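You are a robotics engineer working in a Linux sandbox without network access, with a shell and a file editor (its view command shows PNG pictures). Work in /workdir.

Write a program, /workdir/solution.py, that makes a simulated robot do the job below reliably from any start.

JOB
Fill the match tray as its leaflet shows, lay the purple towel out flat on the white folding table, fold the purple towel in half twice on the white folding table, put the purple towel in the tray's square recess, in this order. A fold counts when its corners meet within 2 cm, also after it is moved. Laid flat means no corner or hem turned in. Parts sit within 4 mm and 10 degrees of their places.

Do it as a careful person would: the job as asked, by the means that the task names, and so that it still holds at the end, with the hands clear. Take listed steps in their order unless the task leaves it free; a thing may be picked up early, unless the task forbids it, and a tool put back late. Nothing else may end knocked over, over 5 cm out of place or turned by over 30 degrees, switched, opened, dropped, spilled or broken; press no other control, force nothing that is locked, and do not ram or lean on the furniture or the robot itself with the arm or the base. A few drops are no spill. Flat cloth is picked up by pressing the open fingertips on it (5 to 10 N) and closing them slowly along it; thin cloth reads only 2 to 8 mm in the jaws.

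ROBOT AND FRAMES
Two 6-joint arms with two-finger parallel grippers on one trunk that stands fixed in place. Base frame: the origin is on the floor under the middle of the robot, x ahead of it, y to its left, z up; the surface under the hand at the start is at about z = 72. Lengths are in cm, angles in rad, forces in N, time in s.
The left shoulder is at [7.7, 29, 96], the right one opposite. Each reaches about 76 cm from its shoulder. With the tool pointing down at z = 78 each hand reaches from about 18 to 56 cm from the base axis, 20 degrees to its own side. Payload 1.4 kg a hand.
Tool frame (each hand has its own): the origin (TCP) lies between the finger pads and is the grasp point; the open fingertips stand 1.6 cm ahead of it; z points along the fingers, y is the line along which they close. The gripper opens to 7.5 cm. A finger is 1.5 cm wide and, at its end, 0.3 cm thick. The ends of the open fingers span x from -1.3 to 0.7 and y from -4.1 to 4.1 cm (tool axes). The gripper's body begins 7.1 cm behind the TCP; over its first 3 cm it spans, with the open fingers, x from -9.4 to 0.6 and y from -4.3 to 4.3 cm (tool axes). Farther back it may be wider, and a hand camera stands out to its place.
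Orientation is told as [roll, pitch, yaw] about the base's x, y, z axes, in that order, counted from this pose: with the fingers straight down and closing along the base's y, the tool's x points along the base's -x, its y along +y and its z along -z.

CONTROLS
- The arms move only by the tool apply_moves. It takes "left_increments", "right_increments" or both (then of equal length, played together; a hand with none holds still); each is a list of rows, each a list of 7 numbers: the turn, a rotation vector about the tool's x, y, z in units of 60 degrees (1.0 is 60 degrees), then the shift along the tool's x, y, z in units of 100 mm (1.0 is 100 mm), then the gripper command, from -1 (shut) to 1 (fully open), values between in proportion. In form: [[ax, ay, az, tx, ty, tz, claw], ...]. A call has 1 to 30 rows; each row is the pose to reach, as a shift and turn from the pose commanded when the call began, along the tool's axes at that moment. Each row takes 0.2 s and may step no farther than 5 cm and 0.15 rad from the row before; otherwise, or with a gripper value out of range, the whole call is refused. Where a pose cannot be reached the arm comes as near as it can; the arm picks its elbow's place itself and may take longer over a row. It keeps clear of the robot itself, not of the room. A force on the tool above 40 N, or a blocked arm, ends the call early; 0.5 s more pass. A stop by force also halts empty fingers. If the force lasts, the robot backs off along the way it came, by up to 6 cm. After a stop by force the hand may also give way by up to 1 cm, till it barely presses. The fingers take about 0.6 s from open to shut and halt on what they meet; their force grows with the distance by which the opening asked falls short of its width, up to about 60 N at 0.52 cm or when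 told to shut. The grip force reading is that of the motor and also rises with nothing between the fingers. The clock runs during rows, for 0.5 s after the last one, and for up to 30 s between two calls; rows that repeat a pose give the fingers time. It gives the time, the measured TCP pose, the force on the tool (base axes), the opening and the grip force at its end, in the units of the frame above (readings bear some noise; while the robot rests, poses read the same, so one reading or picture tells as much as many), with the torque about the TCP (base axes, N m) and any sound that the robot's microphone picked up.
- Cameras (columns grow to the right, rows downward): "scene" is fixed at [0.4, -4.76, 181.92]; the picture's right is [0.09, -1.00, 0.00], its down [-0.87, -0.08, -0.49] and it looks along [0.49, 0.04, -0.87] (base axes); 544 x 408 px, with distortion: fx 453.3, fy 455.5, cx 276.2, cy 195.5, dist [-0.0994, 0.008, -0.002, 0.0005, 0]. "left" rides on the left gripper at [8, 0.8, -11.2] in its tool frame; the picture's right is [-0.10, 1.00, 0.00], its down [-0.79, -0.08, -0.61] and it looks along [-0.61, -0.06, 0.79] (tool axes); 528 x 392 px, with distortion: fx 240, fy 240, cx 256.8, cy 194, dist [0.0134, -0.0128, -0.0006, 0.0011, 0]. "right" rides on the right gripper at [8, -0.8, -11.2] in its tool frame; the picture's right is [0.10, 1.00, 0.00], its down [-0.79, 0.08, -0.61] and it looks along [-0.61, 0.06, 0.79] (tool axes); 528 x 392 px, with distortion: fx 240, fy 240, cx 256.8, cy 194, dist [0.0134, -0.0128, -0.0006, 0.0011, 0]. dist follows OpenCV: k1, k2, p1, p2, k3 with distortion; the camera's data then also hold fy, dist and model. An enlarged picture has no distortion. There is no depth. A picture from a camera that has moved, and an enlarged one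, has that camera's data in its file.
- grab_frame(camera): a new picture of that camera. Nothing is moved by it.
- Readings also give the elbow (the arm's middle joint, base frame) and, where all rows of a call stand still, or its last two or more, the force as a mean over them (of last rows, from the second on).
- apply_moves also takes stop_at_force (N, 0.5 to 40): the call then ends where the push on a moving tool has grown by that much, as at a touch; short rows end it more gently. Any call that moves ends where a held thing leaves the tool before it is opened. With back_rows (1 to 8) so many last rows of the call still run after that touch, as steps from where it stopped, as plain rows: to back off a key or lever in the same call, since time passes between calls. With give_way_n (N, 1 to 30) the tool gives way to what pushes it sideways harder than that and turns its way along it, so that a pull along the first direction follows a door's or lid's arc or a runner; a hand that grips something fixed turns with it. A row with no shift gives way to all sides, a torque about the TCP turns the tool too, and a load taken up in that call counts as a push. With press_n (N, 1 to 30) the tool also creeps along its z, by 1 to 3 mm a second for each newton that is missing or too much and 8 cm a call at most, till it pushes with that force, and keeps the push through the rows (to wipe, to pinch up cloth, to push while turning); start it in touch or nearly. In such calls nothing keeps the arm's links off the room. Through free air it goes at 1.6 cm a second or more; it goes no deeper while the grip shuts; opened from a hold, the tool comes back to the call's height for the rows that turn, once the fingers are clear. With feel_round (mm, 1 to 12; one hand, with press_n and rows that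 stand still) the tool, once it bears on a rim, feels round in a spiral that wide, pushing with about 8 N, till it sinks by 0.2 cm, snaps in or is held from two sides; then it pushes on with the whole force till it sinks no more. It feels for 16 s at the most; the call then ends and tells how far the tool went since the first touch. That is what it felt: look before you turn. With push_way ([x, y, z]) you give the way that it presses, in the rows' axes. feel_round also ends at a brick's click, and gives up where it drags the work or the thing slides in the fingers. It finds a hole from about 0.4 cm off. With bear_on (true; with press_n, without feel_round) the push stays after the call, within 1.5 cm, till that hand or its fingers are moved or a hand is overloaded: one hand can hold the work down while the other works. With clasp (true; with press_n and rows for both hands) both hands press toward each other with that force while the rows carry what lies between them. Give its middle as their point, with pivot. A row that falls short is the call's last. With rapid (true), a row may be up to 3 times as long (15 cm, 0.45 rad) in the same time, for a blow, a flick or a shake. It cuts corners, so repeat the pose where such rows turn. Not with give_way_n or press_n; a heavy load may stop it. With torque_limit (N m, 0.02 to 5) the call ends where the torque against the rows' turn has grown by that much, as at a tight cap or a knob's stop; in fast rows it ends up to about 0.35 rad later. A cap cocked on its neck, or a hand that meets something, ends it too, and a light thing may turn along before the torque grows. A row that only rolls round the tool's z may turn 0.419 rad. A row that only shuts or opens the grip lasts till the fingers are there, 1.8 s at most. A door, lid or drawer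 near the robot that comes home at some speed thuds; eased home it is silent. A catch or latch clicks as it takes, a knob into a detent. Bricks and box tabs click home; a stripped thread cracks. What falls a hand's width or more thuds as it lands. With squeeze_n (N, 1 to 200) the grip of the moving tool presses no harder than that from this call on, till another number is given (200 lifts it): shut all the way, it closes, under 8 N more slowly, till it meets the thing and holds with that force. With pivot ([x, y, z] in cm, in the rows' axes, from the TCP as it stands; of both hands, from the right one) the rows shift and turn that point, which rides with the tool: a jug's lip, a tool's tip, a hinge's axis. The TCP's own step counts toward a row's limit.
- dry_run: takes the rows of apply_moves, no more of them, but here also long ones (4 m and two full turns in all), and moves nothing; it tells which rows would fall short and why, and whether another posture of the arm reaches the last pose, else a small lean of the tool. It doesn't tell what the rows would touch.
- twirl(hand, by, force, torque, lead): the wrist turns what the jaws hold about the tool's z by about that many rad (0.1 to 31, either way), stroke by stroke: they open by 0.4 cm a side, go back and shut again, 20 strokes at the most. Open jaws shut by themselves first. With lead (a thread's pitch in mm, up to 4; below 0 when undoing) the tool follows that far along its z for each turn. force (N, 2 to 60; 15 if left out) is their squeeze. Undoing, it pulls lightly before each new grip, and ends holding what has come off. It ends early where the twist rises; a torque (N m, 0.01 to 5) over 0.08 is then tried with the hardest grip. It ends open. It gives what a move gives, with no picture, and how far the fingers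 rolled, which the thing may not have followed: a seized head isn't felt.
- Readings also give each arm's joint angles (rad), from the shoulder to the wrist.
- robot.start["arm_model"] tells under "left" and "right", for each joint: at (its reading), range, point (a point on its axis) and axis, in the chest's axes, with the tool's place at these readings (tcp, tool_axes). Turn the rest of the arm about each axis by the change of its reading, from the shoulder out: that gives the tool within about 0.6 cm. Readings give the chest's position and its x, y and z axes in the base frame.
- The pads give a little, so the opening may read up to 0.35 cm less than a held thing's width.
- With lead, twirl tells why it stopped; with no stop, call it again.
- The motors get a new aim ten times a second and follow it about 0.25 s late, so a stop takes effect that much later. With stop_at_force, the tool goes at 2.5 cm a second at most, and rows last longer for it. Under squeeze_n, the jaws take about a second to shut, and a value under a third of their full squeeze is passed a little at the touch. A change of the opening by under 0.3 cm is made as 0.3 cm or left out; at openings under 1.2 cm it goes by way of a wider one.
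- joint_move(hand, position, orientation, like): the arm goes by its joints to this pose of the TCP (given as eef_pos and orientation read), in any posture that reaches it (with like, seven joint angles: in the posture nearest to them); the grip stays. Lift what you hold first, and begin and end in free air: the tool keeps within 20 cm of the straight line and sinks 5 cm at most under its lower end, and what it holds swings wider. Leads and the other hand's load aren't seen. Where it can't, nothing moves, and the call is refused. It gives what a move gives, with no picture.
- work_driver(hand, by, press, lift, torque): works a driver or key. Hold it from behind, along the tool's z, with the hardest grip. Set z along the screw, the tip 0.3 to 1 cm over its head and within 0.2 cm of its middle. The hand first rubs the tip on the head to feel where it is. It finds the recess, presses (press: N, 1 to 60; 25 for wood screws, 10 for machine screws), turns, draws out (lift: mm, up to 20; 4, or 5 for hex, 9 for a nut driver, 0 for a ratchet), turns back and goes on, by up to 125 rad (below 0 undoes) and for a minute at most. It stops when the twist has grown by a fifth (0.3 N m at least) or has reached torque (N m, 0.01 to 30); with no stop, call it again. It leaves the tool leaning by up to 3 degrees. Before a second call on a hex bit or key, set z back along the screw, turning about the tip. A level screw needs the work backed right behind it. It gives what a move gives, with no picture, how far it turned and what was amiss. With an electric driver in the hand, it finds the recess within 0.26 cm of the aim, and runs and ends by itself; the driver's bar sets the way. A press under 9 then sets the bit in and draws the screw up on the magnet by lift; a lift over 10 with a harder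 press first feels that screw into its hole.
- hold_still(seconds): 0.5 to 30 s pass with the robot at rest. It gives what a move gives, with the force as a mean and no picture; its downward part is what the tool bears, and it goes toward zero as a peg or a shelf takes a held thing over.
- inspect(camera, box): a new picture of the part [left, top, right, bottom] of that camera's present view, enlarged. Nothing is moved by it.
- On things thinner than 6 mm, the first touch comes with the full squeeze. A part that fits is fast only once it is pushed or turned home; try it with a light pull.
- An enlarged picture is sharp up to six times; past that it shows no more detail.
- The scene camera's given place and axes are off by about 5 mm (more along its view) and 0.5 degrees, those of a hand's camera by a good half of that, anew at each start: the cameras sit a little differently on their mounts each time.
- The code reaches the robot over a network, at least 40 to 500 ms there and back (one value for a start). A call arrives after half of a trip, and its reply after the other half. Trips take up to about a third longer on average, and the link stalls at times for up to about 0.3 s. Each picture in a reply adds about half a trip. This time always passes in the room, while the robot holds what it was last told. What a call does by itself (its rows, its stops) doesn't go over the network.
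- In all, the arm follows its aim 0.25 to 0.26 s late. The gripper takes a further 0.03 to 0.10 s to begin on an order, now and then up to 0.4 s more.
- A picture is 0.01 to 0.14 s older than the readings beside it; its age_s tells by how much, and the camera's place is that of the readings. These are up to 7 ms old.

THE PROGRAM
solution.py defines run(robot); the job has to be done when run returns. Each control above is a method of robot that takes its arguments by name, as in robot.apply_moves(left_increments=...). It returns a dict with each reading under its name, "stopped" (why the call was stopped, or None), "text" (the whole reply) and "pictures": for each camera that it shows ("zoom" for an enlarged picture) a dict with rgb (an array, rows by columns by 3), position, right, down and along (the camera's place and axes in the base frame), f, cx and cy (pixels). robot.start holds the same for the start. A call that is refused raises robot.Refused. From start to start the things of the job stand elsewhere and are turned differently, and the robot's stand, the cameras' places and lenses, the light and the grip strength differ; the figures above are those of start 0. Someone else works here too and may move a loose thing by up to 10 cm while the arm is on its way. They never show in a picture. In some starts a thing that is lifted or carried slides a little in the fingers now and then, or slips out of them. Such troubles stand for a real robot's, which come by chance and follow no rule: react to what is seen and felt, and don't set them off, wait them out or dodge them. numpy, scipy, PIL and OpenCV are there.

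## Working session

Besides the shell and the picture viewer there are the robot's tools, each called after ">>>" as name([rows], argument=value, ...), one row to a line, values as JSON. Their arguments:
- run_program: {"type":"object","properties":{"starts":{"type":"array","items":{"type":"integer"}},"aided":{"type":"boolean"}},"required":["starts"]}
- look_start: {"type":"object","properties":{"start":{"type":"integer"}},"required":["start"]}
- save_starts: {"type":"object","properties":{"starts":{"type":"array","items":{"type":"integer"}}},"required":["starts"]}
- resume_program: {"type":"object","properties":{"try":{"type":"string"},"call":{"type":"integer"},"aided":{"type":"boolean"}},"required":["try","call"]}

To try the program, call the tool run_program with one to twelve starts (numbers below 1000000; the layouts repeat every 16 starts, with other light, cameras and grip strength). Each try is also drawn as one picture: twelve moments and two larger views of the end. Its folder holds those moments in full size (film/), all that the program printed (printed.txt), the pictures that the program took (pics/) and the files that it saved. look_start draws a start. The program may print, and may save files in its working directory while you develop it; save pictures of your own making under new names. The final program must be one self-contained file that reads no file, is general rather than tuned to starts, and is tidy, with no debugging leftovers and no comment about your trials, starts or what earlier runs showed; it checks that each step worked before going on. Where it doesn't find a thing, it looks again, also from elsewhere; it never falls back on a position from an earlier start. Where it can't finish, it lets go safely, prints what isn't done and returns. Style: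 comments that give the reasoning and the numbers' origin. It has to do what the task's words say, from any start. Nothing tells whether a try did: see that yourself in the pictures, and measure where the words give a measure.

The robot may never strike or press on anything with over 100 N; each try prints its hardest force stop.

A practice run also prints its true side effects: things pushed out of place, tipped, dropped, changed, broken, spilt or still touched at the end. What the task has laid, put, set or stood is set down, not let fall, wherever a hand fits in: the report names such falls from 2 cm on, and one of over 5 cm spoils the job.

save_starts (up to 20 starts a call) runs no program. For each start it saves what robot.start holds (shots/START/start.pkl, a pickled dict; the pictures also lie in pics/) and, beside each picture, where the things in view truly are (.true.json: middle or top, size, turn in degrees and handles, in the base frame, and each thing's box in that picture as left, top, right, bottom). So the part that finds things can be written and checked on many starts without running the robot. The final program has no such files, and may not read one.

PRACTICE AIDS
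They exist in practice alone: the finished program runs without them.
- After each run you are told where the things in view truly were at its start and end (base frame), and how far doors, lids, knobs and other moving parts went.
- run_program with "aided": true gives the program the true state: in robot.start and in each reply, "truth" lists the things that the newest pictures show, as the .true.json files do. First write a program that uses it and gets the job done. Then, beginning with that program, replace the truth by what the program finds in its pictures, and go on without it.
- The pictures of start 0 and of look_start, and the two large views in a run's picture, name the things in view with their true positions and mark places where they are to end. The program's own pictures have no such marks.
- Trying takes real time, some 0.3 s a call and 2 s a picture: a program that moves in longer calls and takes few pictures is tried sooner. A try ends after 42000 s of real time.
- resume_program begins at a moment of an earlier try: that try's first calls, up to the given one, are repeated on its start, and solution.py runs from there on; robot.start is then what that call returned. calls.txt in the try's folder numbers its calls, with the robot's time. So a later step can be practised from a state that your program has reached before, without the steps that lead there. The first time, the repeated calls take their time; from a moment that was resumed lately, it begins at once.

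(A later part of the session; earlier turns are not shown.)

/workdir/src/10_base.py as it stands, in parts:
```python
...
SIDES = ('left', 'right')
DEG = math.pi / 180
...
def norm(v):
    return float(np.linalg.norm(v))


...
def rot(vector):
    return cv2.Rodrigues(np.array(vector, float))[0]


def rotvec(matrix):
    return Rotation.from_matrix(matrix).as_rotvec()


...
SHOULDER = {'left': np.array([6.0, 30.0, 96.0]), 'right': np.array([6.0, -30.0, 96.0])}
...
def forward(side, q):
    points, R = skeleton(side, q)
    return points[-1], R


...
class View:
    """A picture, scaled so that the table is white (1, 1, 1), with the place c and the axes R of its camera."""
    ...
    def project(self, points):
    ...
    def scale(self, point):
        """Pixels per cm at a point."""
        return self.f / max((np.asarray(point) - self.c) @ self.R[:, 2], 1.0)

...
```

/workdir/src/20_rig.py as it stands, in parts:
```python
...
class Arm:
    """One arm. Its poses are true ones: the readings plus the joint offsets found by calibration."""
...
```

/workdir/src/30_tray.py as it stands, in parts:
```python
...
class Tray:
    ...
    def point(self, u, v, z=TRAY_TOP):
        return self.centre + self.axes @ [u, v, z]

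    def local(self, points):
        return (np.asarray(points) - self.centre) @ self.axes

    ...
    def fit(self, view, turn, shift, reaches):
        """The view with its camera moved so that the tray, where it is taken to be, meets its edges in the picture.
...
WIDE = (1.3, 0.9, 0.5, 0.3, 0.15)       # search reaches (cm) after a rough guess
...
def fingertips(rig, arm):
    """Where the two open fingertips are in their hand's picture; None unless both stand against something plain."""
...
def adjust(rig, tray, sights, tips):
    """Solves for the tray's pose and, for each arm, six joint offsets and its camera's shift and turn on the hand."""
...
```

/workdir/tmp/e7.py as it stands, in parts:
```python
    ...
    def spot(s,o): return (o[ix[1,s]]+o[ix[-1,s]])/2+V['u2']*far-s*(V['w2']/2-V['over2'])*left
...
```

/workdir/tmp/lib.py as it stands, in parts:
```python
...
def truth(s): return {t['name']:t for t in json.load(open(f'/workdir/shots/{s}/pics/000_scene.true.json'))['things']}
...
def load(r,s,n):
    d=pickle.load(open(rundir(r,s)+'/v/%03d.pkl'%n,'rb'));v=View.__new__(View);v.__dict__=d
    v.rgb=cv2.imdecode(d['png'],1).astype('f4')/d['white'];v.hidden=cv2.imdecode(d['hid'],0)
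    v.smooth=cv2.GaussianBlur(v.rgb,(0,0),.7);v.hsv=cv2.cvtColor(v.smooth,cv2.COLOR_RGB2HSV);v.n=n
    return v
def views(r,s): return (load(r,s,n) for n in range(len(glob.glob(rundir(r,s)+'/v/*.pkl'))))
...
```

View /workdir/tmp/a.png

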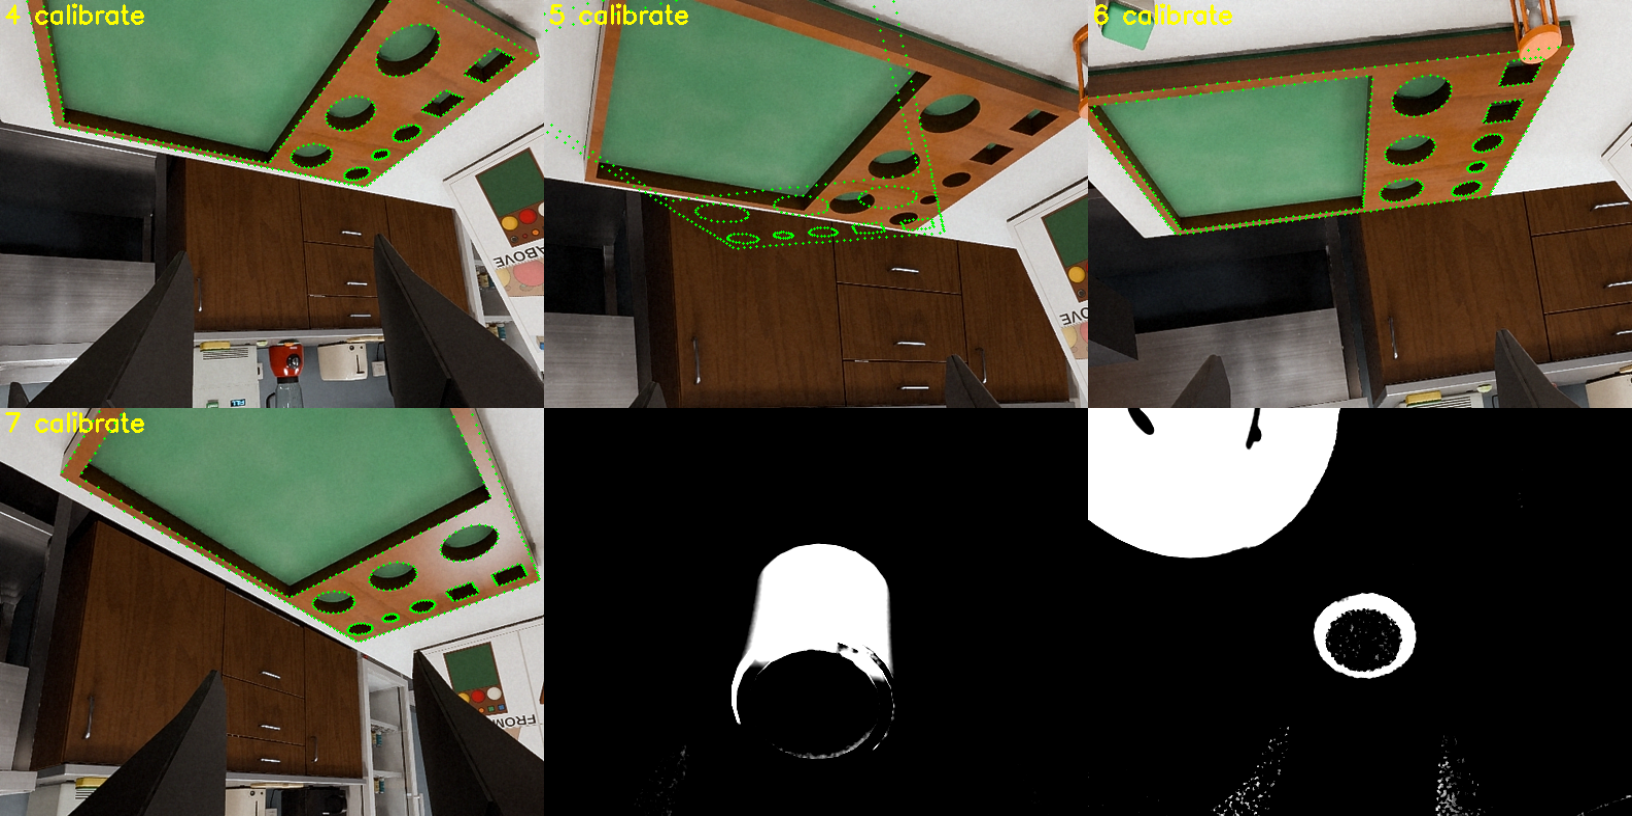

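```bash
cd /workdir && cat > tmp/c1.py <<'E'
exec(open('/workdir/tmp/lib.py').read())
out={}
for r,s in [(10,s) for s in (4,5,12,20,21,28,0,3,7,9,11,14)]+[(8,s) for s in (0,3,7,9)]:
    T=truth(s%16)['wooden match tray'];tray=Tray(*T['centre'][:2],(T['yaw']+90)*DEG);S=[];tips={};eyes={}
    for v in views(r,s):
        if v.tag not in('calibrate','fingertips'): break
        if v.cam=='scene': continue
        a=v.arms[v.cam];eyes[v.cam]=a['eye'],a['eye_axes']
        if v.tag=='fingertips':
            arm=Arm.__new__(Arm);arm.__dict__.update(a,side=v.cam,picture=None)
            class RG: look=staticmethod(lambda *k:v)
            t=fingertips(RG,arm)
            if t:
                for k in('rgb','hsv','smooth','hidden','png','hid'): t[0].__dict__.pop(k,None)
            tips[v.cam]=t and (t[0].__dict__,t[1],t[2]);continue
        rough=Tray.spot(v,tray)
        if rough:
            f,q=rough.fit(v,.08,2.,WIDE)
            if q>.5: S.append((v.cam,a['read'],rough.local(f.c),rough.axes.T@f.R,q))
    out[r,s]=S,tips,eyes,(*T['centre'][:2],(T['yaw']+90)*DEG)
pickle.dump(out,open('/workdir/tmp/cal.pkl','wb'))
E
time python3 tmp/c1.py; cat > tmp/c2.py <<'E'
exec(open('/workdir/tmp/lib.py').read())
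out=pickle.load(open('/workdir/tmp/cal.pkl','rb'))
for (r,s),(S,tips,eyes,T) in out.items():
    class RG: arms={}
    for side in SIDES:
        a=Arm.__new__(Arm);a.side=side;a.eye,a.eye_axes=eyes[side];RG.arms[side]=a
    def mk(t):
        if not t: return None
        v=View.__new__(View);v.__dict__=t[0];return v,t[1],t[2]
    tr=adjust(RG,Tray(*T),[(RG.arms[x[0]],*x[1:4]) for x in S],{RG.arms[k]:mk(t) for k,t in tips.items()})
    res=[]
    for side,read,place,axes,q in S:
        a=RG.arms[side];p,R=forward(side,read+a.offset);seen=tr.axes@axes@a.eye_axes.T
        res.append('%s%.2f/%.2f'%(side[0],norm(tr.point(*place)-seen@a.eye-p),norm(rotvec(seen@R.T))/DEG))
    print(r,s,tr.centre[:2]-T[:2],round((tr.yaw-T[2])/DEG,1),*res,*[a.offset/DEG for a in RG.arms.values()])
E
python3 tmp/c2.py; python3 - <<'E'
import pickle
for s in (0,7,11,14,2):
    st=pickle.load(open(f'/workdir/shots/{s}/start.pkl','rb'));print(s,st['chest position'],st['chest axes'],st['arm_model']['left']['joints'][0] if 'joints' in st['arm_model']['left'] else list(st['arm_model']['left']))
E
```

```text
10 4 [-0.1  -0.45] -1.1 l0.20/0.13 l0.08/0.07 l0.18/0.23 r0.20/0.17 r0.12/0.18 r0.09/0.11 [-0.73 -0.25  0.2  -1.63 -0.05  2.64] [-1.13 -0.1  -0.01  0.49  0.42  1.36]
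10 5 [0.52 0.54] 0.5 l0.07/0.10 l0.13/0.18 l0.14/0.17 r0.12/0.07 r0.12/0.14 r0.04/0.18 [ 0.56  0.31  0.06  1.36  2.22 -0.7 ] [ 0.46 -0.45 -0.17 -0.87  1.09  1.65]
10 12 [0.04 0.05] 0.1 l0.09/0.17 l0.10/0.16 l0.03/0.22 r0.13/0.18 r0.10/0.06 r0.08/0.22 [ 0.51 -0.11  0.59  0.38 -0.89  0.86] [-0.32 -0.58  0.32 -0.34  0.51  2.94]
10 20 [-0.12 -0.44] -0.8 l0.19/0.12 l0.07/0.13 l0.14/0.13 r0.22/0.16 r0.11/0.19 r0.13/0.14 [-0.74 -0.46  0.43 -1.7  -0.3   2.76] [-1.14 -0.2   0.15  0.37  0.49  1.16]
10 21 [0.47 0.48] 0.3 l0.09/0.11 l0.15/0.16 l0.14/0.21 r0.14/0.09 r0.11/0.08 r0.07/0.16 [ 0.52  0.29  0.12  1.28  2.28 -0.68] [ 0.37 -0.44 -0.06 -0.9   1.16  1.49]
10 28 [0.11 0.11] 0.1 l0.06/0.17 l0.09/0.08 l0.10/0.18 r0.10/0.19 r0.05/0.18 r0.11/0.22 [ 0.66 -0.29  1.   -0.01 -1.05  0.98] [-0.24 -0.53  0.33 -0.47  0.52  2.83]
10 0 [-0.95 -0.89] -1.2 l0.12/0.14 l0.04/0.10 l0.13/0.17 r0.22/0.25 r0.07/0.10 r0.15/0.37 [-1.4  -0.3   0.44 -0.81  0.64 -1.98] [-0.38  0.61 -0.35  2.69 -1.91 -1.82]
10 3 [ 0.05 -0.11] -0.0 l0.11/0.14 l0.10/0.22 l0.12/0.29 r0.18/0.14 r0.15/0.22 r0.04/0.25 [ 0.29 -0.01  0.32  0.24  0.11  0.27] [-0.24 -0.22 -0.12  0.33 -0.02  0.24]
10 7 [0.23 0.39] 0.5 l0.11/0.14 l0.15/0.16 l0.19/0.24 l0.04/0.21 r0.13/0.19 r0.12/0.10 r0.08/0.31 [ 1.19  0.58  0.86  1.89  1.49 -0.26] [ 0.93 -0.63  0.31 -0.63 -0.28  0.54]
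10 9 [ 0.43 -0.41] -0.4 l0.17/0.21 l0.12/0.25 l0.21/0.19 r0.17/0.16 r0.13/0.27 r0.02/0.07 [-0.03 -0.24  0.62 -1.16  0.43 -4.5 ] [-0.38 -0.33 -0.04 -0.76  0.07 -3.7 ]
10 11 [0.65 0.53] 0.7 l0.33/0.24 l0.09/0.14 l0.26/0.13 r0.09/0.05 r0.10/0.18 r0.09/0.21 [0.86 0.25 0.04 0.33 0.32 3.37] [ 0.78 -0.29 -0.21 -1.5  -0.21  1.21]
10 14 [-0.7  -2.04] -3.5 l0.06/0.45 l0.27/0.21 l0.68/0.22 r0.24/0.26 r0.12/0.26 r0.12/0.22 [-2.22  1.23 -1.89 -3.57 -1.85  1.81] [-2.98  0.22 -0.11  1.78 -2.33  4.02]
8 0 [-0.95 -0.89] -1.3 l0.12/0.10 l0.03/0.10 l0.12/0.17 r0.17/0.21 r0.07/0.08 r0.15/0.44 [-1.37 -0.24  0.36 -0.82  0.62 -1.88] [-0.4   0.59 -0.35  2.67 -1.97 -1.84]
8 3 [ 0.05 -0.07] -0.0 l0.11/0.16 l0.13/0.22 l0.11/0.25 r0.11/0.24 r0.11/0.22 r0.05/0.28 [ 0.37 -0.14  0.51  0.18  0.14  0.25] [-0.19 -0.25  0.04  0.18 -0.06  0.18]
8 7 [0.25 0.43] 0.5 l0.11/0.09 l0.15/0.17 l0.17/0.22 l0.02/0.13 r0.13/0.19 r0.12/0.11 r0.07/0.30 [ 1.27  0.58  0.84  1.95  1.36 -0.2 ] [ 1.07 -0.62  0.34 -0.67 -0.38  0.64]
8 9 [ 0.49 -0.4 ] -0.3 l0.19/0.19 l0.11/0.26 l0.22/0.19 r0.13/0.29 r0.18/0.21 r0.04/0.24 [ 0.05 -0.2   0.59 -1.24  0.36 -4.55] [-0.25 -0.2   0.04 -0.93  0.14 -3.8 ]
0 [-0.02, 0.02, 96.01] [[1.0, 0.0, 0.0], [0.0, 1.0, 0.0], [0.0, 0.0, 1.0]] ['at', 'range', 'point', 'axis', 'slides', 'tcp', 'tool_axes']
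7 [0.02, 0.01, 95.97] [[1.0, 0.0, 0.0], [0.0, 1.0, 0.0], [0.0, 0.0, 1.0]] ['at', 'range', 'point', 'axis', 'slides', 'tcp', 'tool_axes']
11 [-0.01, 0.01, 96.01] [[1.0, 0.0, 0.0], [0.0, 1.0, 0.0], [0.0, 0.0, 1.0]] ['at', 'range', 'point', 'axis', 'slides', 'tcp', 'tool_axes']
14 [0.02, -0.01, 96.01] [[1.0, 0.0, 0.0], [0.0, 1.0, 0.0], [0.0, 0.0, 1.0]] ['at', 'range', 'point', 'axis', 'slides', 'tcp', 'tool_axes']
2 [-0.0, 0.01, 95.99] [[1.0, -0.0002, 0.0], [0.0002, 1.0, 0.0], [0.0, 0.0, 1.0]] ['at', 'range', 'point', 'axis', 'slides', 'tcp', 'tool_axes']
real	0m21.120s
user	0m19.695s
sys	0m1.088s
```

```bash
cd /workdir && cat > tmp/c3.py <<'E'
exec(open('/workdir/tmp/lib.py').read())
out=pickle.load(open('/workdir/tmp/cal.pkl','rb'))
def fit(side,S,tip,eye0,ax0,tr,mode):
    sp=np.array([.03]*6+[.3]*3+[.005]*3+[mode[0]]*3+[mode[1]]*3+[mode[2]]*3+[mode[3]]*3)
    def f(x):
        eye,ax=eye0+x[6:9],rot(x[9:12])@ax0;e=[x/sp]
        for _,read,place,axes,q in S:
            p,R=forward(side,read+x[:6]);p=p+R@x[15:18];R=R@rot(x[12:15])
            p=SHOULDER[side]+rot(x[18:21])@(p-SHOULDER[side])+x[21:24];R=rot(x[18:21])@R
            seen=tr.axes@axes@ax.T;e+=[(tr.point(*place)-seen@eye-p)/.12,rotvec(seen@R.T)/.0045]
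        if tip:
            v=View.__new__(View);v.__dict__=dict(tip[0]);v.c,v.R=eye,ax;e.append((v.project(tip[1])-tip[2]).ravel()/v.scale(tip[1][0])/.015)
        return np.concatenate(e)
    r=least_squares(f,np.zeros(24),x_scale=sp);return r
e=1e-5
for (r,s),(S,tips,eyes,T) in out.items():
    if r==8 or s>15: continue
    for side in SIDES:
        rs=[fit(side,[x for x in S if x[0]==side],tips[side],*eyes[side],Tray(*T),m) for m in((e,e,e,e),(.03,e,e,e),(e,.4,e,e),(e,e,.01,e),(e,e,e,.4))]
        x=rs[0].x
        read=[k for k in S if k[0]==side][0][1]
        print(s,side[0],*['%5.1f'%(2*k.cost) for k in rs],x[:6]/DEG,'tcp',forward(side,read+x[:6])[0]-forward(side,read)[0],'| hand',rs[1].x[12:15]/DEG,rs[2].x[15:18],'base',rs[3].x[18:21]/DEG,rs[4].x[21:])
E
python3 tmp/c3.py
```

```text
4 l  36.6  21.3  25.6  25.6  19.2 [-0.81 -1.01  1.13 -1.72  0.29  1.91] tcp [-0.35 -0.48  0.56] | hand [-1.22 -0.13  2.01] [ 0.07 -0.52 -0.12] base [ 0.65 -0.83 -0.06] [-0.87 -0.03  0.  ]
4 r  11.6  11.3   9.2  11.2   9.4 [-0.34  0.04 -0.18  0.46  0.42  1.1 ] tcp [-0.1  -0.    0.08] | hand [-0.17 -0.04  0.2 ] [-0.19  0.06 -0.14] base [ 0.22 -0.18 -0.03] [ 0.27 -0.17  0.16]
5 l  10.6   9.6   5.9  10.2   7.7 [-0.07  0.75 -0.53  1.4   2.25 -0.82] tcp [ 0.32  0.58 -0.6 ] | hand [ 0.03  0.29 -0.7 ] [-0.28  0.13  0.11] base [ 0.13 -0.15 -0.  ] [ 0.15 -0.25  0.16]
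5 r  15.8  13.9  12.4  15.6   9.4 [-0.58 -1.37  0.76 -0.89  1.09  1.16] tcp [0.12 0.09 0.34] | hand [-0.2  -0.07  1.23] [-0.01 -0.12 -0.28] base [ 0.18 -0.08 -0.05] [-0.46 -0.19  0.1 ]
12 l   6.6   6.1   6.3   6.0   6.5 [ 0.47 -0.04  0.47  0.41 -0.92  0.9 ] tcp [ 0.1   0.4  -0.34] | hand [0.16 0.22 0.29] [-0.05  0.06  0.04] base [ 0.26 -0.1   0.05] [0.06 0.01 0.03]
12 r   7.2   6.4   6.1   6.9   7.1 [-0.44 -0.63  0.38 -0.35  0.52  2.9 ] tcp [0.06 0.11 0.18] | hand [-0.09 -0.03  0.92] [-0.11  0.06 -0.16] base [ 0.14 -0.19 -0.04] [-0.02 -0.02  0.1 ]
0 l  14.0  11.8  11.1  11.9   8.8 [-0.38 -0.83  1.09 -0.79  0.72 -2.07] tcp [-0.31 -0.08  0.25] | hand [-0.57 -0.11 -0.44] [ 0.09 -0.2  -0.14] base [ 0.38 -0.28 -0.03] [-0.42  0.11  0.02]
0 r  44.0  37.4  27.5  42.7  22.2 [ 1.    2.32 -2.57  3.07 -1.9  -1.65] tcp [-0.25 -0.05 -0.2 ] | hand [ 0.59 -0.25 -1.81] [-0.45  0.3  -0.2 ] base [-0.42 -0.22  0.09] [0.95 0.29 0.29]
3 l   8.6   8.5   7.7   7.0   7.5 [ 0.33 -0.18  0.57  0.24  0.11  0.3 ] tcp [ 0.14  0.46 -0.18] | hand [0.05 0.02 0.38] [ 0.05 -0.04 -0.11] base [ 0.28 -0.31  0.04] [-0.06  0.13  0.16]
3 r   9.4   7.7   8.2   9.3   9.1 [-0.03 -0.21 -0.13  0.36 -0.02  0.39] tcp [-0.06 -0.01  0.18] | hand [ 0.26 -0.39  0.33] [-0.09  0.02 -0.22] base [-0.03 -0.17 -0.01] [ 0.02 -0.02  0.15]
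7 l  17.3  16.6  14.2  16.1  13.4 [ 0.95  0.96  0.31  1.83  1.39 -0.1 ] tcp [ 0.8   1.43 -1.39] | hand [ 0.18  0.23 -0.44] [-0.17  0.08  0.2 ] base [ 0.14 -0.44  0.1 ] [ 0.33 -0.18 -0.07]
7 r   9.1   5.4   8.1   8.4   7.4 [ 0.2  -0.99  0.7  -0.68 -0.3   0.3 ] tcp [0.02 0.04 0.2 ] | hand [-0.36 -0.59  0.28] [-0.08 -0.01 -0.19] base [ 0.08 -0.41  0.02] [-0.24 -0.07  0.11]
9 l  38.0  34.0  27.5  33.5  22.2 [-0.3  -1.27  1.83 -1.14  0.58 -4.84] tcp [-0.54 -0.02  0.23] | hand [-0.62 -0.29 -1.37] [ 0.23 -0.28 -0.32] base [ 0.59 -0.37 -0.02] [-0.65  0.31  0.01]
9 r  12.4  11.4  10.0  12.3  10.3 [ 0.34 -1.03  0.84 -0.83  0.07 -3.37] tcp [ 0.03 -0.03  0.25] | hand [-0.1  -0.19 -0.82] [ 0.   -0.06 -0.27] base [ 0.01 -0.12  0.03] [-0.23 -0.14  0.18]
11 l  21.9  19.5  19.8  10.5  20.8 [-0.    0.37 -0.06  0.24  0.28  3.2 ] tcp [ 0.22  0.27 -0.31] | hand [-0.42  0.22  0.45] [-0.19  0.08 -0.04] base [ 0.42 -0.83  0.01] [ 0.02 -0.12  0.19]
11 r  25.0  21.2  17.0  24.9  12.1 [ 0.35 -1.72  1.39 -1.54 -0.2   1.4 ] tcp [-0.    0.26  0.31] | hand [ 0.05 -0.51  1.53] [ 0.18 -0.14 -0.32] base [-0.05 -0.15  0.03] [-0.71 -0.17  0.06]
14 l 210.9 158.3 185.2 118.3  99.4 [-1.28 -1.85  3.17 -5.03 -1.37  0.35] tcp [-1.05 -1.44  0.73] | hand [-2.32 -0.87  0.22] [ 0.62 -0.56 -0.1 ] base [ 1.93 -1.94 -0.08] [-2.33  0.28 -0.01]
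14 r  39.0  38.0  29.2  38.9  23.7 [ 0.46  1.39 -1.63  2.   -2.3   3.95] tcp [-0.17 -0.07 -0.1 ] | hand [ 0.32 -0.05  0.49] [-0.33  0.26 -0.19] base [-0.06 -0.18  0.04] [0.81 0.15 0.18]
```

```bash
cd /workdir; wc -l src/*.py tmp/e7.py; cat src/10_base.py
```

```text
   219 src/10_base.py
   302 src/20_rig.py
   343 src/30_tray.py
   187 src/40_parts.py
   464 src/50_fill.py
    95 src/60_cloth.py
   111 src/base.py
    46 src/dev.py
    80 src/dev2.py
   152 tmp/e7.py
  1999 total
"""Fill the match tray, lay the towel flat, fold it twice and put it in the tray's recess.

Lengths are in cm and angles in rad, in the base frame. The program first calibrates both arms and all three
cameras on the empty tray. After that it finds every thing afresh before it touches it, and looks at the result
of every step.
"""
import copy
import itertools
import math

import cv2
import numpy as np
from scipy.optimize import least_squares
from scipy.spatial.transform import Rotation

TABLE = 72.0                        # height of the table top, as the task gives it
UP = np.array([0.0, 0.0, 1.0])
DOWN = np.diag([-1.0, 1.0, -1.0])   # the tool's axes with the fingers straight down
SIDES = ('left', 'right')
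DEG = math.pi / 180


class Trouble(Exception):
    """A step did not work out; the text says which."""


# ---------------------------------------------------------------------------------------------------- geometry

def norm(v):
    return float(np.linalg.norm(v))


def unit(v):
    return np.asarray(v, float) / max(norm(v), 1e-9)


def wrap(angle, period=2 * math.pi):
    return (angle + period / 2) % period - period / 2


def rot(vector):
    return cv2.Rodrigues(np.array(vector, float))[0]


def rotvec(matrix):
    return Rotation.from_matrix(matrix).as_rotvec()


def at(point, z):
    """The point moved to the height z."""
    return np.array([point[0], point[1], z], float)


def heading(v):
    return math.atan2(v[1], v[0])


def toward(angle):
    return np.array([math.cos(angle), math.sin(angle), 0.0])


def attitude(yaw, tilt=0.0):
    """Tool axes with the jaws level, the fingers leaning by tilt from straight down toward the heading yaw."""
    return rot([0, 0, yaw]) @ rot([0, -tilt, 0]) @ DOWN


# -------------------------------------------------------------------------------------------------- kinematics
# The lengths and ranges are those of robot.start["arm_model"], put into closed form: turret, shoulder, elbow,
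# wrist pitch, wrist swing and roll. The TCP lies HAND_OFFSET beside the roll axis.

SHOULDER = {'left': np.array([6.0, 30.0, 96.0]), 'right': np.array([6.0, -30.0, 96.0])}
TURRET, UPPER, FORE, FORE_BEND, WRIST, HAND, HAND_OFFSET = 2.0, 26.4, 25.23, 0.2403, 7.4, 16.63, 4.4
LIMITS = np.array([[-2.5, 2.5], [-1.535, 2.059], [0.035, 3.054], [-1.535, 1.535], [-1.535, 1.535], [-2.059, 2.059]])


def solve(side, p, R):
    """The joint angles for a tool pose, and how far the arm is stretched (1 is straight)."""
    x, z = R[:, 0], R[:, 2]
    w = p - HAND_OFFSET * x - HAND * z - SHOULDER[side]
    turret = math.atan2(w[1], w[0])
    c, s = math.cos(turret), math.sin(turret)
    pitch = math.atan2(z[0] * c + z[1] * s, z[2]) % (2 * math.pi)
    swing = math.asin(max(-1.0, min(1.0, z[1] * c - z[0] * s)))
    r = w[0] * c + w[1] * s - TURRET - WRIST * math.sin(pitch)
    h = w[2] - WRIST * math.cos(pitch)
    d = math.hypot(r, h)
    bend = math.acos(max(-1.0, min(1.0, (d * d - UPPER ** 2 - FORE ** 2) / (2 * UPPER * FORE))))
    shoulder = math.atan2(r, h) - math.atan2(FORE * math.sin(bend), UPPER + FORE * math.cos(bend))
    elbow = bend + FORE_BEND
    axis = np.array([c * math.cos(pitch), s * math.cos(pitch), -math.sin(pitch)])
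    roll = math.atan2(-(axis @ R[:, 1]), axis @ x)
    return np.array([turret, shoulder, elbow, wrap(pitch - shoulder - elbow), swing, roll]), d / (UPPER + FORE)


def skeleton(side, q):
    """Shoulder, elbow, wrist, the root of the hand and the TCP as points, and the tool's axes."""
    out = toward(q[0])
    points = [SHOULDER[side] + TURRET * out]
    for length, angle in (UPPER, q[1]), (FORE, q[1] + q[2] - FORE_BEND), (WRIST, q[1] + q[2] + q[3]):
        points.append(points[-1] + length * (out * math.sin(angle) + UP * math.cos(angle)))
    R = rot([0, 0, q[0]]) @ rot([0, q[1] + q[2] + q[3], 0]) @ rot([-q[4], 0, 0]) @ rot([0, 0, q[5]])
    return np.array(points + [points[-1] + HAND * R[:, 2] + HAND_OFFSET * R[:, 0]]), R


def forward(side, q):
    points, R = skeleton(side, q)
    return points[-1], R


def ease(t):
    return 0.3 * t + 0.7 * t * t * (3 - 2 * t)


def glide(start, end, step=3.0, rows=1):
    """Rows (place, axes, opening) along the straight line between two such poses, eased at both ends.

    step is the mean travel in a row of 0.2 s; the ease makes the fastest row 1.35 times as long.
    """
    turn = rotvec(start[1].T @ end[1])
    n = max(rows, math.ceil(norm(end[0] - start[0]) / step), math.ceil(norm(turn) / min(0.095, step / 15)))
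    return [(start[0] + t * (end[0] - start[0]), start[1] @ rot(t * turn), start[2] + t * (end[2] - start[2]))
            for t in ease(np.arange(1, n + 1) / n)]


# ---------------------------------------------------------------------------------------------------- pictures

def table_white(rgb):
    """The colour of the white table in a picture, which is the largest bright grey thing in it."""
    pixels = rgb.reshape(-1, 3).astype(np.float32)
    low, high = pixels.min(1), pixels.max(1)
    return np.median(pixels[(low >= np.percentile(low, 80)) & (high - low < 0.3 * high)], 0)


def sample(image, pixels, outside=0.0):
    """The image's values at pixel positions of any shape."""
    flat = np.asarray(pixels, np.float32).reshape(-1, 2)
    count = len(flat)
    grid = np.resize(flat, (count // 1000 + 1, 1000, 2))    # remap takes no more than 32767 columns
    values = cv2.remap(image, grid[..., 0], grid[..., 1], cv2.INTER_LINEAR, borderValue=(outside,) * 3)
    return values.reshape((-1,) + image.shape[2:])[:count].reshape(np.shape(pixels)[:-1] + image.shape[2:])


def ramp(values, low, high):
    return np.clip((values - low) / (high - low), 0, 1)


class View:
    """A picture, scaled so that the table is white (1, 1, 1), with the place c and the axes R of its camera."""

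    def __init__(self, picture, white):
        self.rgb = picture['rgb'].astype(np.float32) / white
        self.size = np.array(self.rgb.shape[1::-1])
        self.c = np.array(picture['position'], float)
        u, _, v = np.linalg.svd(np.array([picture['right'], picture['down'], picture['along']], float).T)
        self.R = u @ v
        self.f = float(picture['f'])
        self.K = np.array([[self.f, 0, picture['cx']], [0, picture.get('fy', self.f), picture['cy']], [0, 0, 1.0]])
        self.dist = np.array(picture.get('dist', np.zeros(5)), float)
        self.smooth = cv2.GaussianBlur(self.rgb, (0, 0), 0.7)
        self.hsv = cv2.cvtColor(self.smooth, cv2.COLOR_RGB2HSV)
        self.hidden = np.zeros(self.rgb.shape[:2], np.uint8)    # where the robot itself is in the way

    def moved(self, change):
        """The same picture, its camera turned by change[:3] and shifted by change[3:]."""
        other = copy.copy(self)
        other.R, other.c = rot(change[:3]) @ self.R, self.c + change[3:6]
        return other

    def project(self, points):
        q = (np.asarray(points, float) - self.c) @ self.R
        depth = np.maximum(q[..., 2], 0.5)
        x, y = q[..., 0] / depth, q[..., 1] / depth
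        if self.dist.any():
            k1, k2, p1, p2, k3 = self.dist
            r2 = np.minimum(x * x + y * y, 2.2)     # outside the picture the lens polynomial folds back
            g = 1 + r2 * (k1 + r2 * (k2 + r2 * k3))
            x, y = x * g + 2 * p1 * x * y + p2 * (r2 + 2 * x * x), y * g + p1 * (r2 + 2 * y * y) + 2 * p2 * x * y
        return np.stack([self.K[0, 0] * x + self.K[0, 2], self.K[1, 1] * y + self.K[1, 2]], -1)

    def rays(self, pixels):
        pixels = np.asarray(pixels, float)
        flat = cv2.undistortPoints(pixels.reshape(-1, 1, 2).copy(), self.K, self.dist)[:, 0]
        rays = np.c_[flat, np.ones(len(flat))] @ self.R.T
        return (rays / np.linalg.norm(rays, axis=1, keepdims=True)).reshape(pixels.shape[:-1] + (3,))

    def on_plane(self, pixels, z):
        rays = self.rays(pixels)
        return self.c + rays * ((z - self.c[2]) / np.minimum(rays[..., 2], -1e-3))[..., None]

    def shows(self, pixels, margin=3):
        return ((pixels >= margin) & (pixels <= self.size - 1 - margin)).all(-1)

    def scale(self, point):
        """Pixels per cm at a point."""
        return self.f / max((np.asarray(point) - self.c) @ self.R[:, 2], 1.0)

    def tint(self, hue, spread, saturation, value=0.15):
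        """0 to 1 for each pixel: its hue is within spread of hue (degrees), and it is that vivid and bright."""
        h, s, v = cv2.split(self.hsv)
        return (ramp(abs(wrap(h - hue, 360)), spread + 2, spread - 2) * ramp(s, saturation - 0.06, saturation + 0.06)
                * ramp(v, value - 0.04, value + 0.04)).astype(np.float32)


class Chart:
    """A square grid on a level plane, to look at pictures from straight above. Rows go along x, columns along y."""

    def __init__(self, low, high, cell):
        self.low, self.cell = np.array(low[:2], float), cell
        axes = [np.arange(low[i], high[i], cell) for i in (0, 1)]
        self.xy = np.stack(np.meshgrid(*axes, indexing='ij'), -1)

    def draw(self, view, image, z, outside=0.0):
        return sample(image, view.project(np.dstack([self.xy, np.full(self.xy.shape[:2], z)])), outside)

    def pixels(self, points):
        return ((np.asarray(points)[..., :2] - self.low) / self.cell)[..., ::-1]

    def places(self, pixels):
        return np.asarray(pixels, float)[..., ::-1] * self.cell + self.low
```

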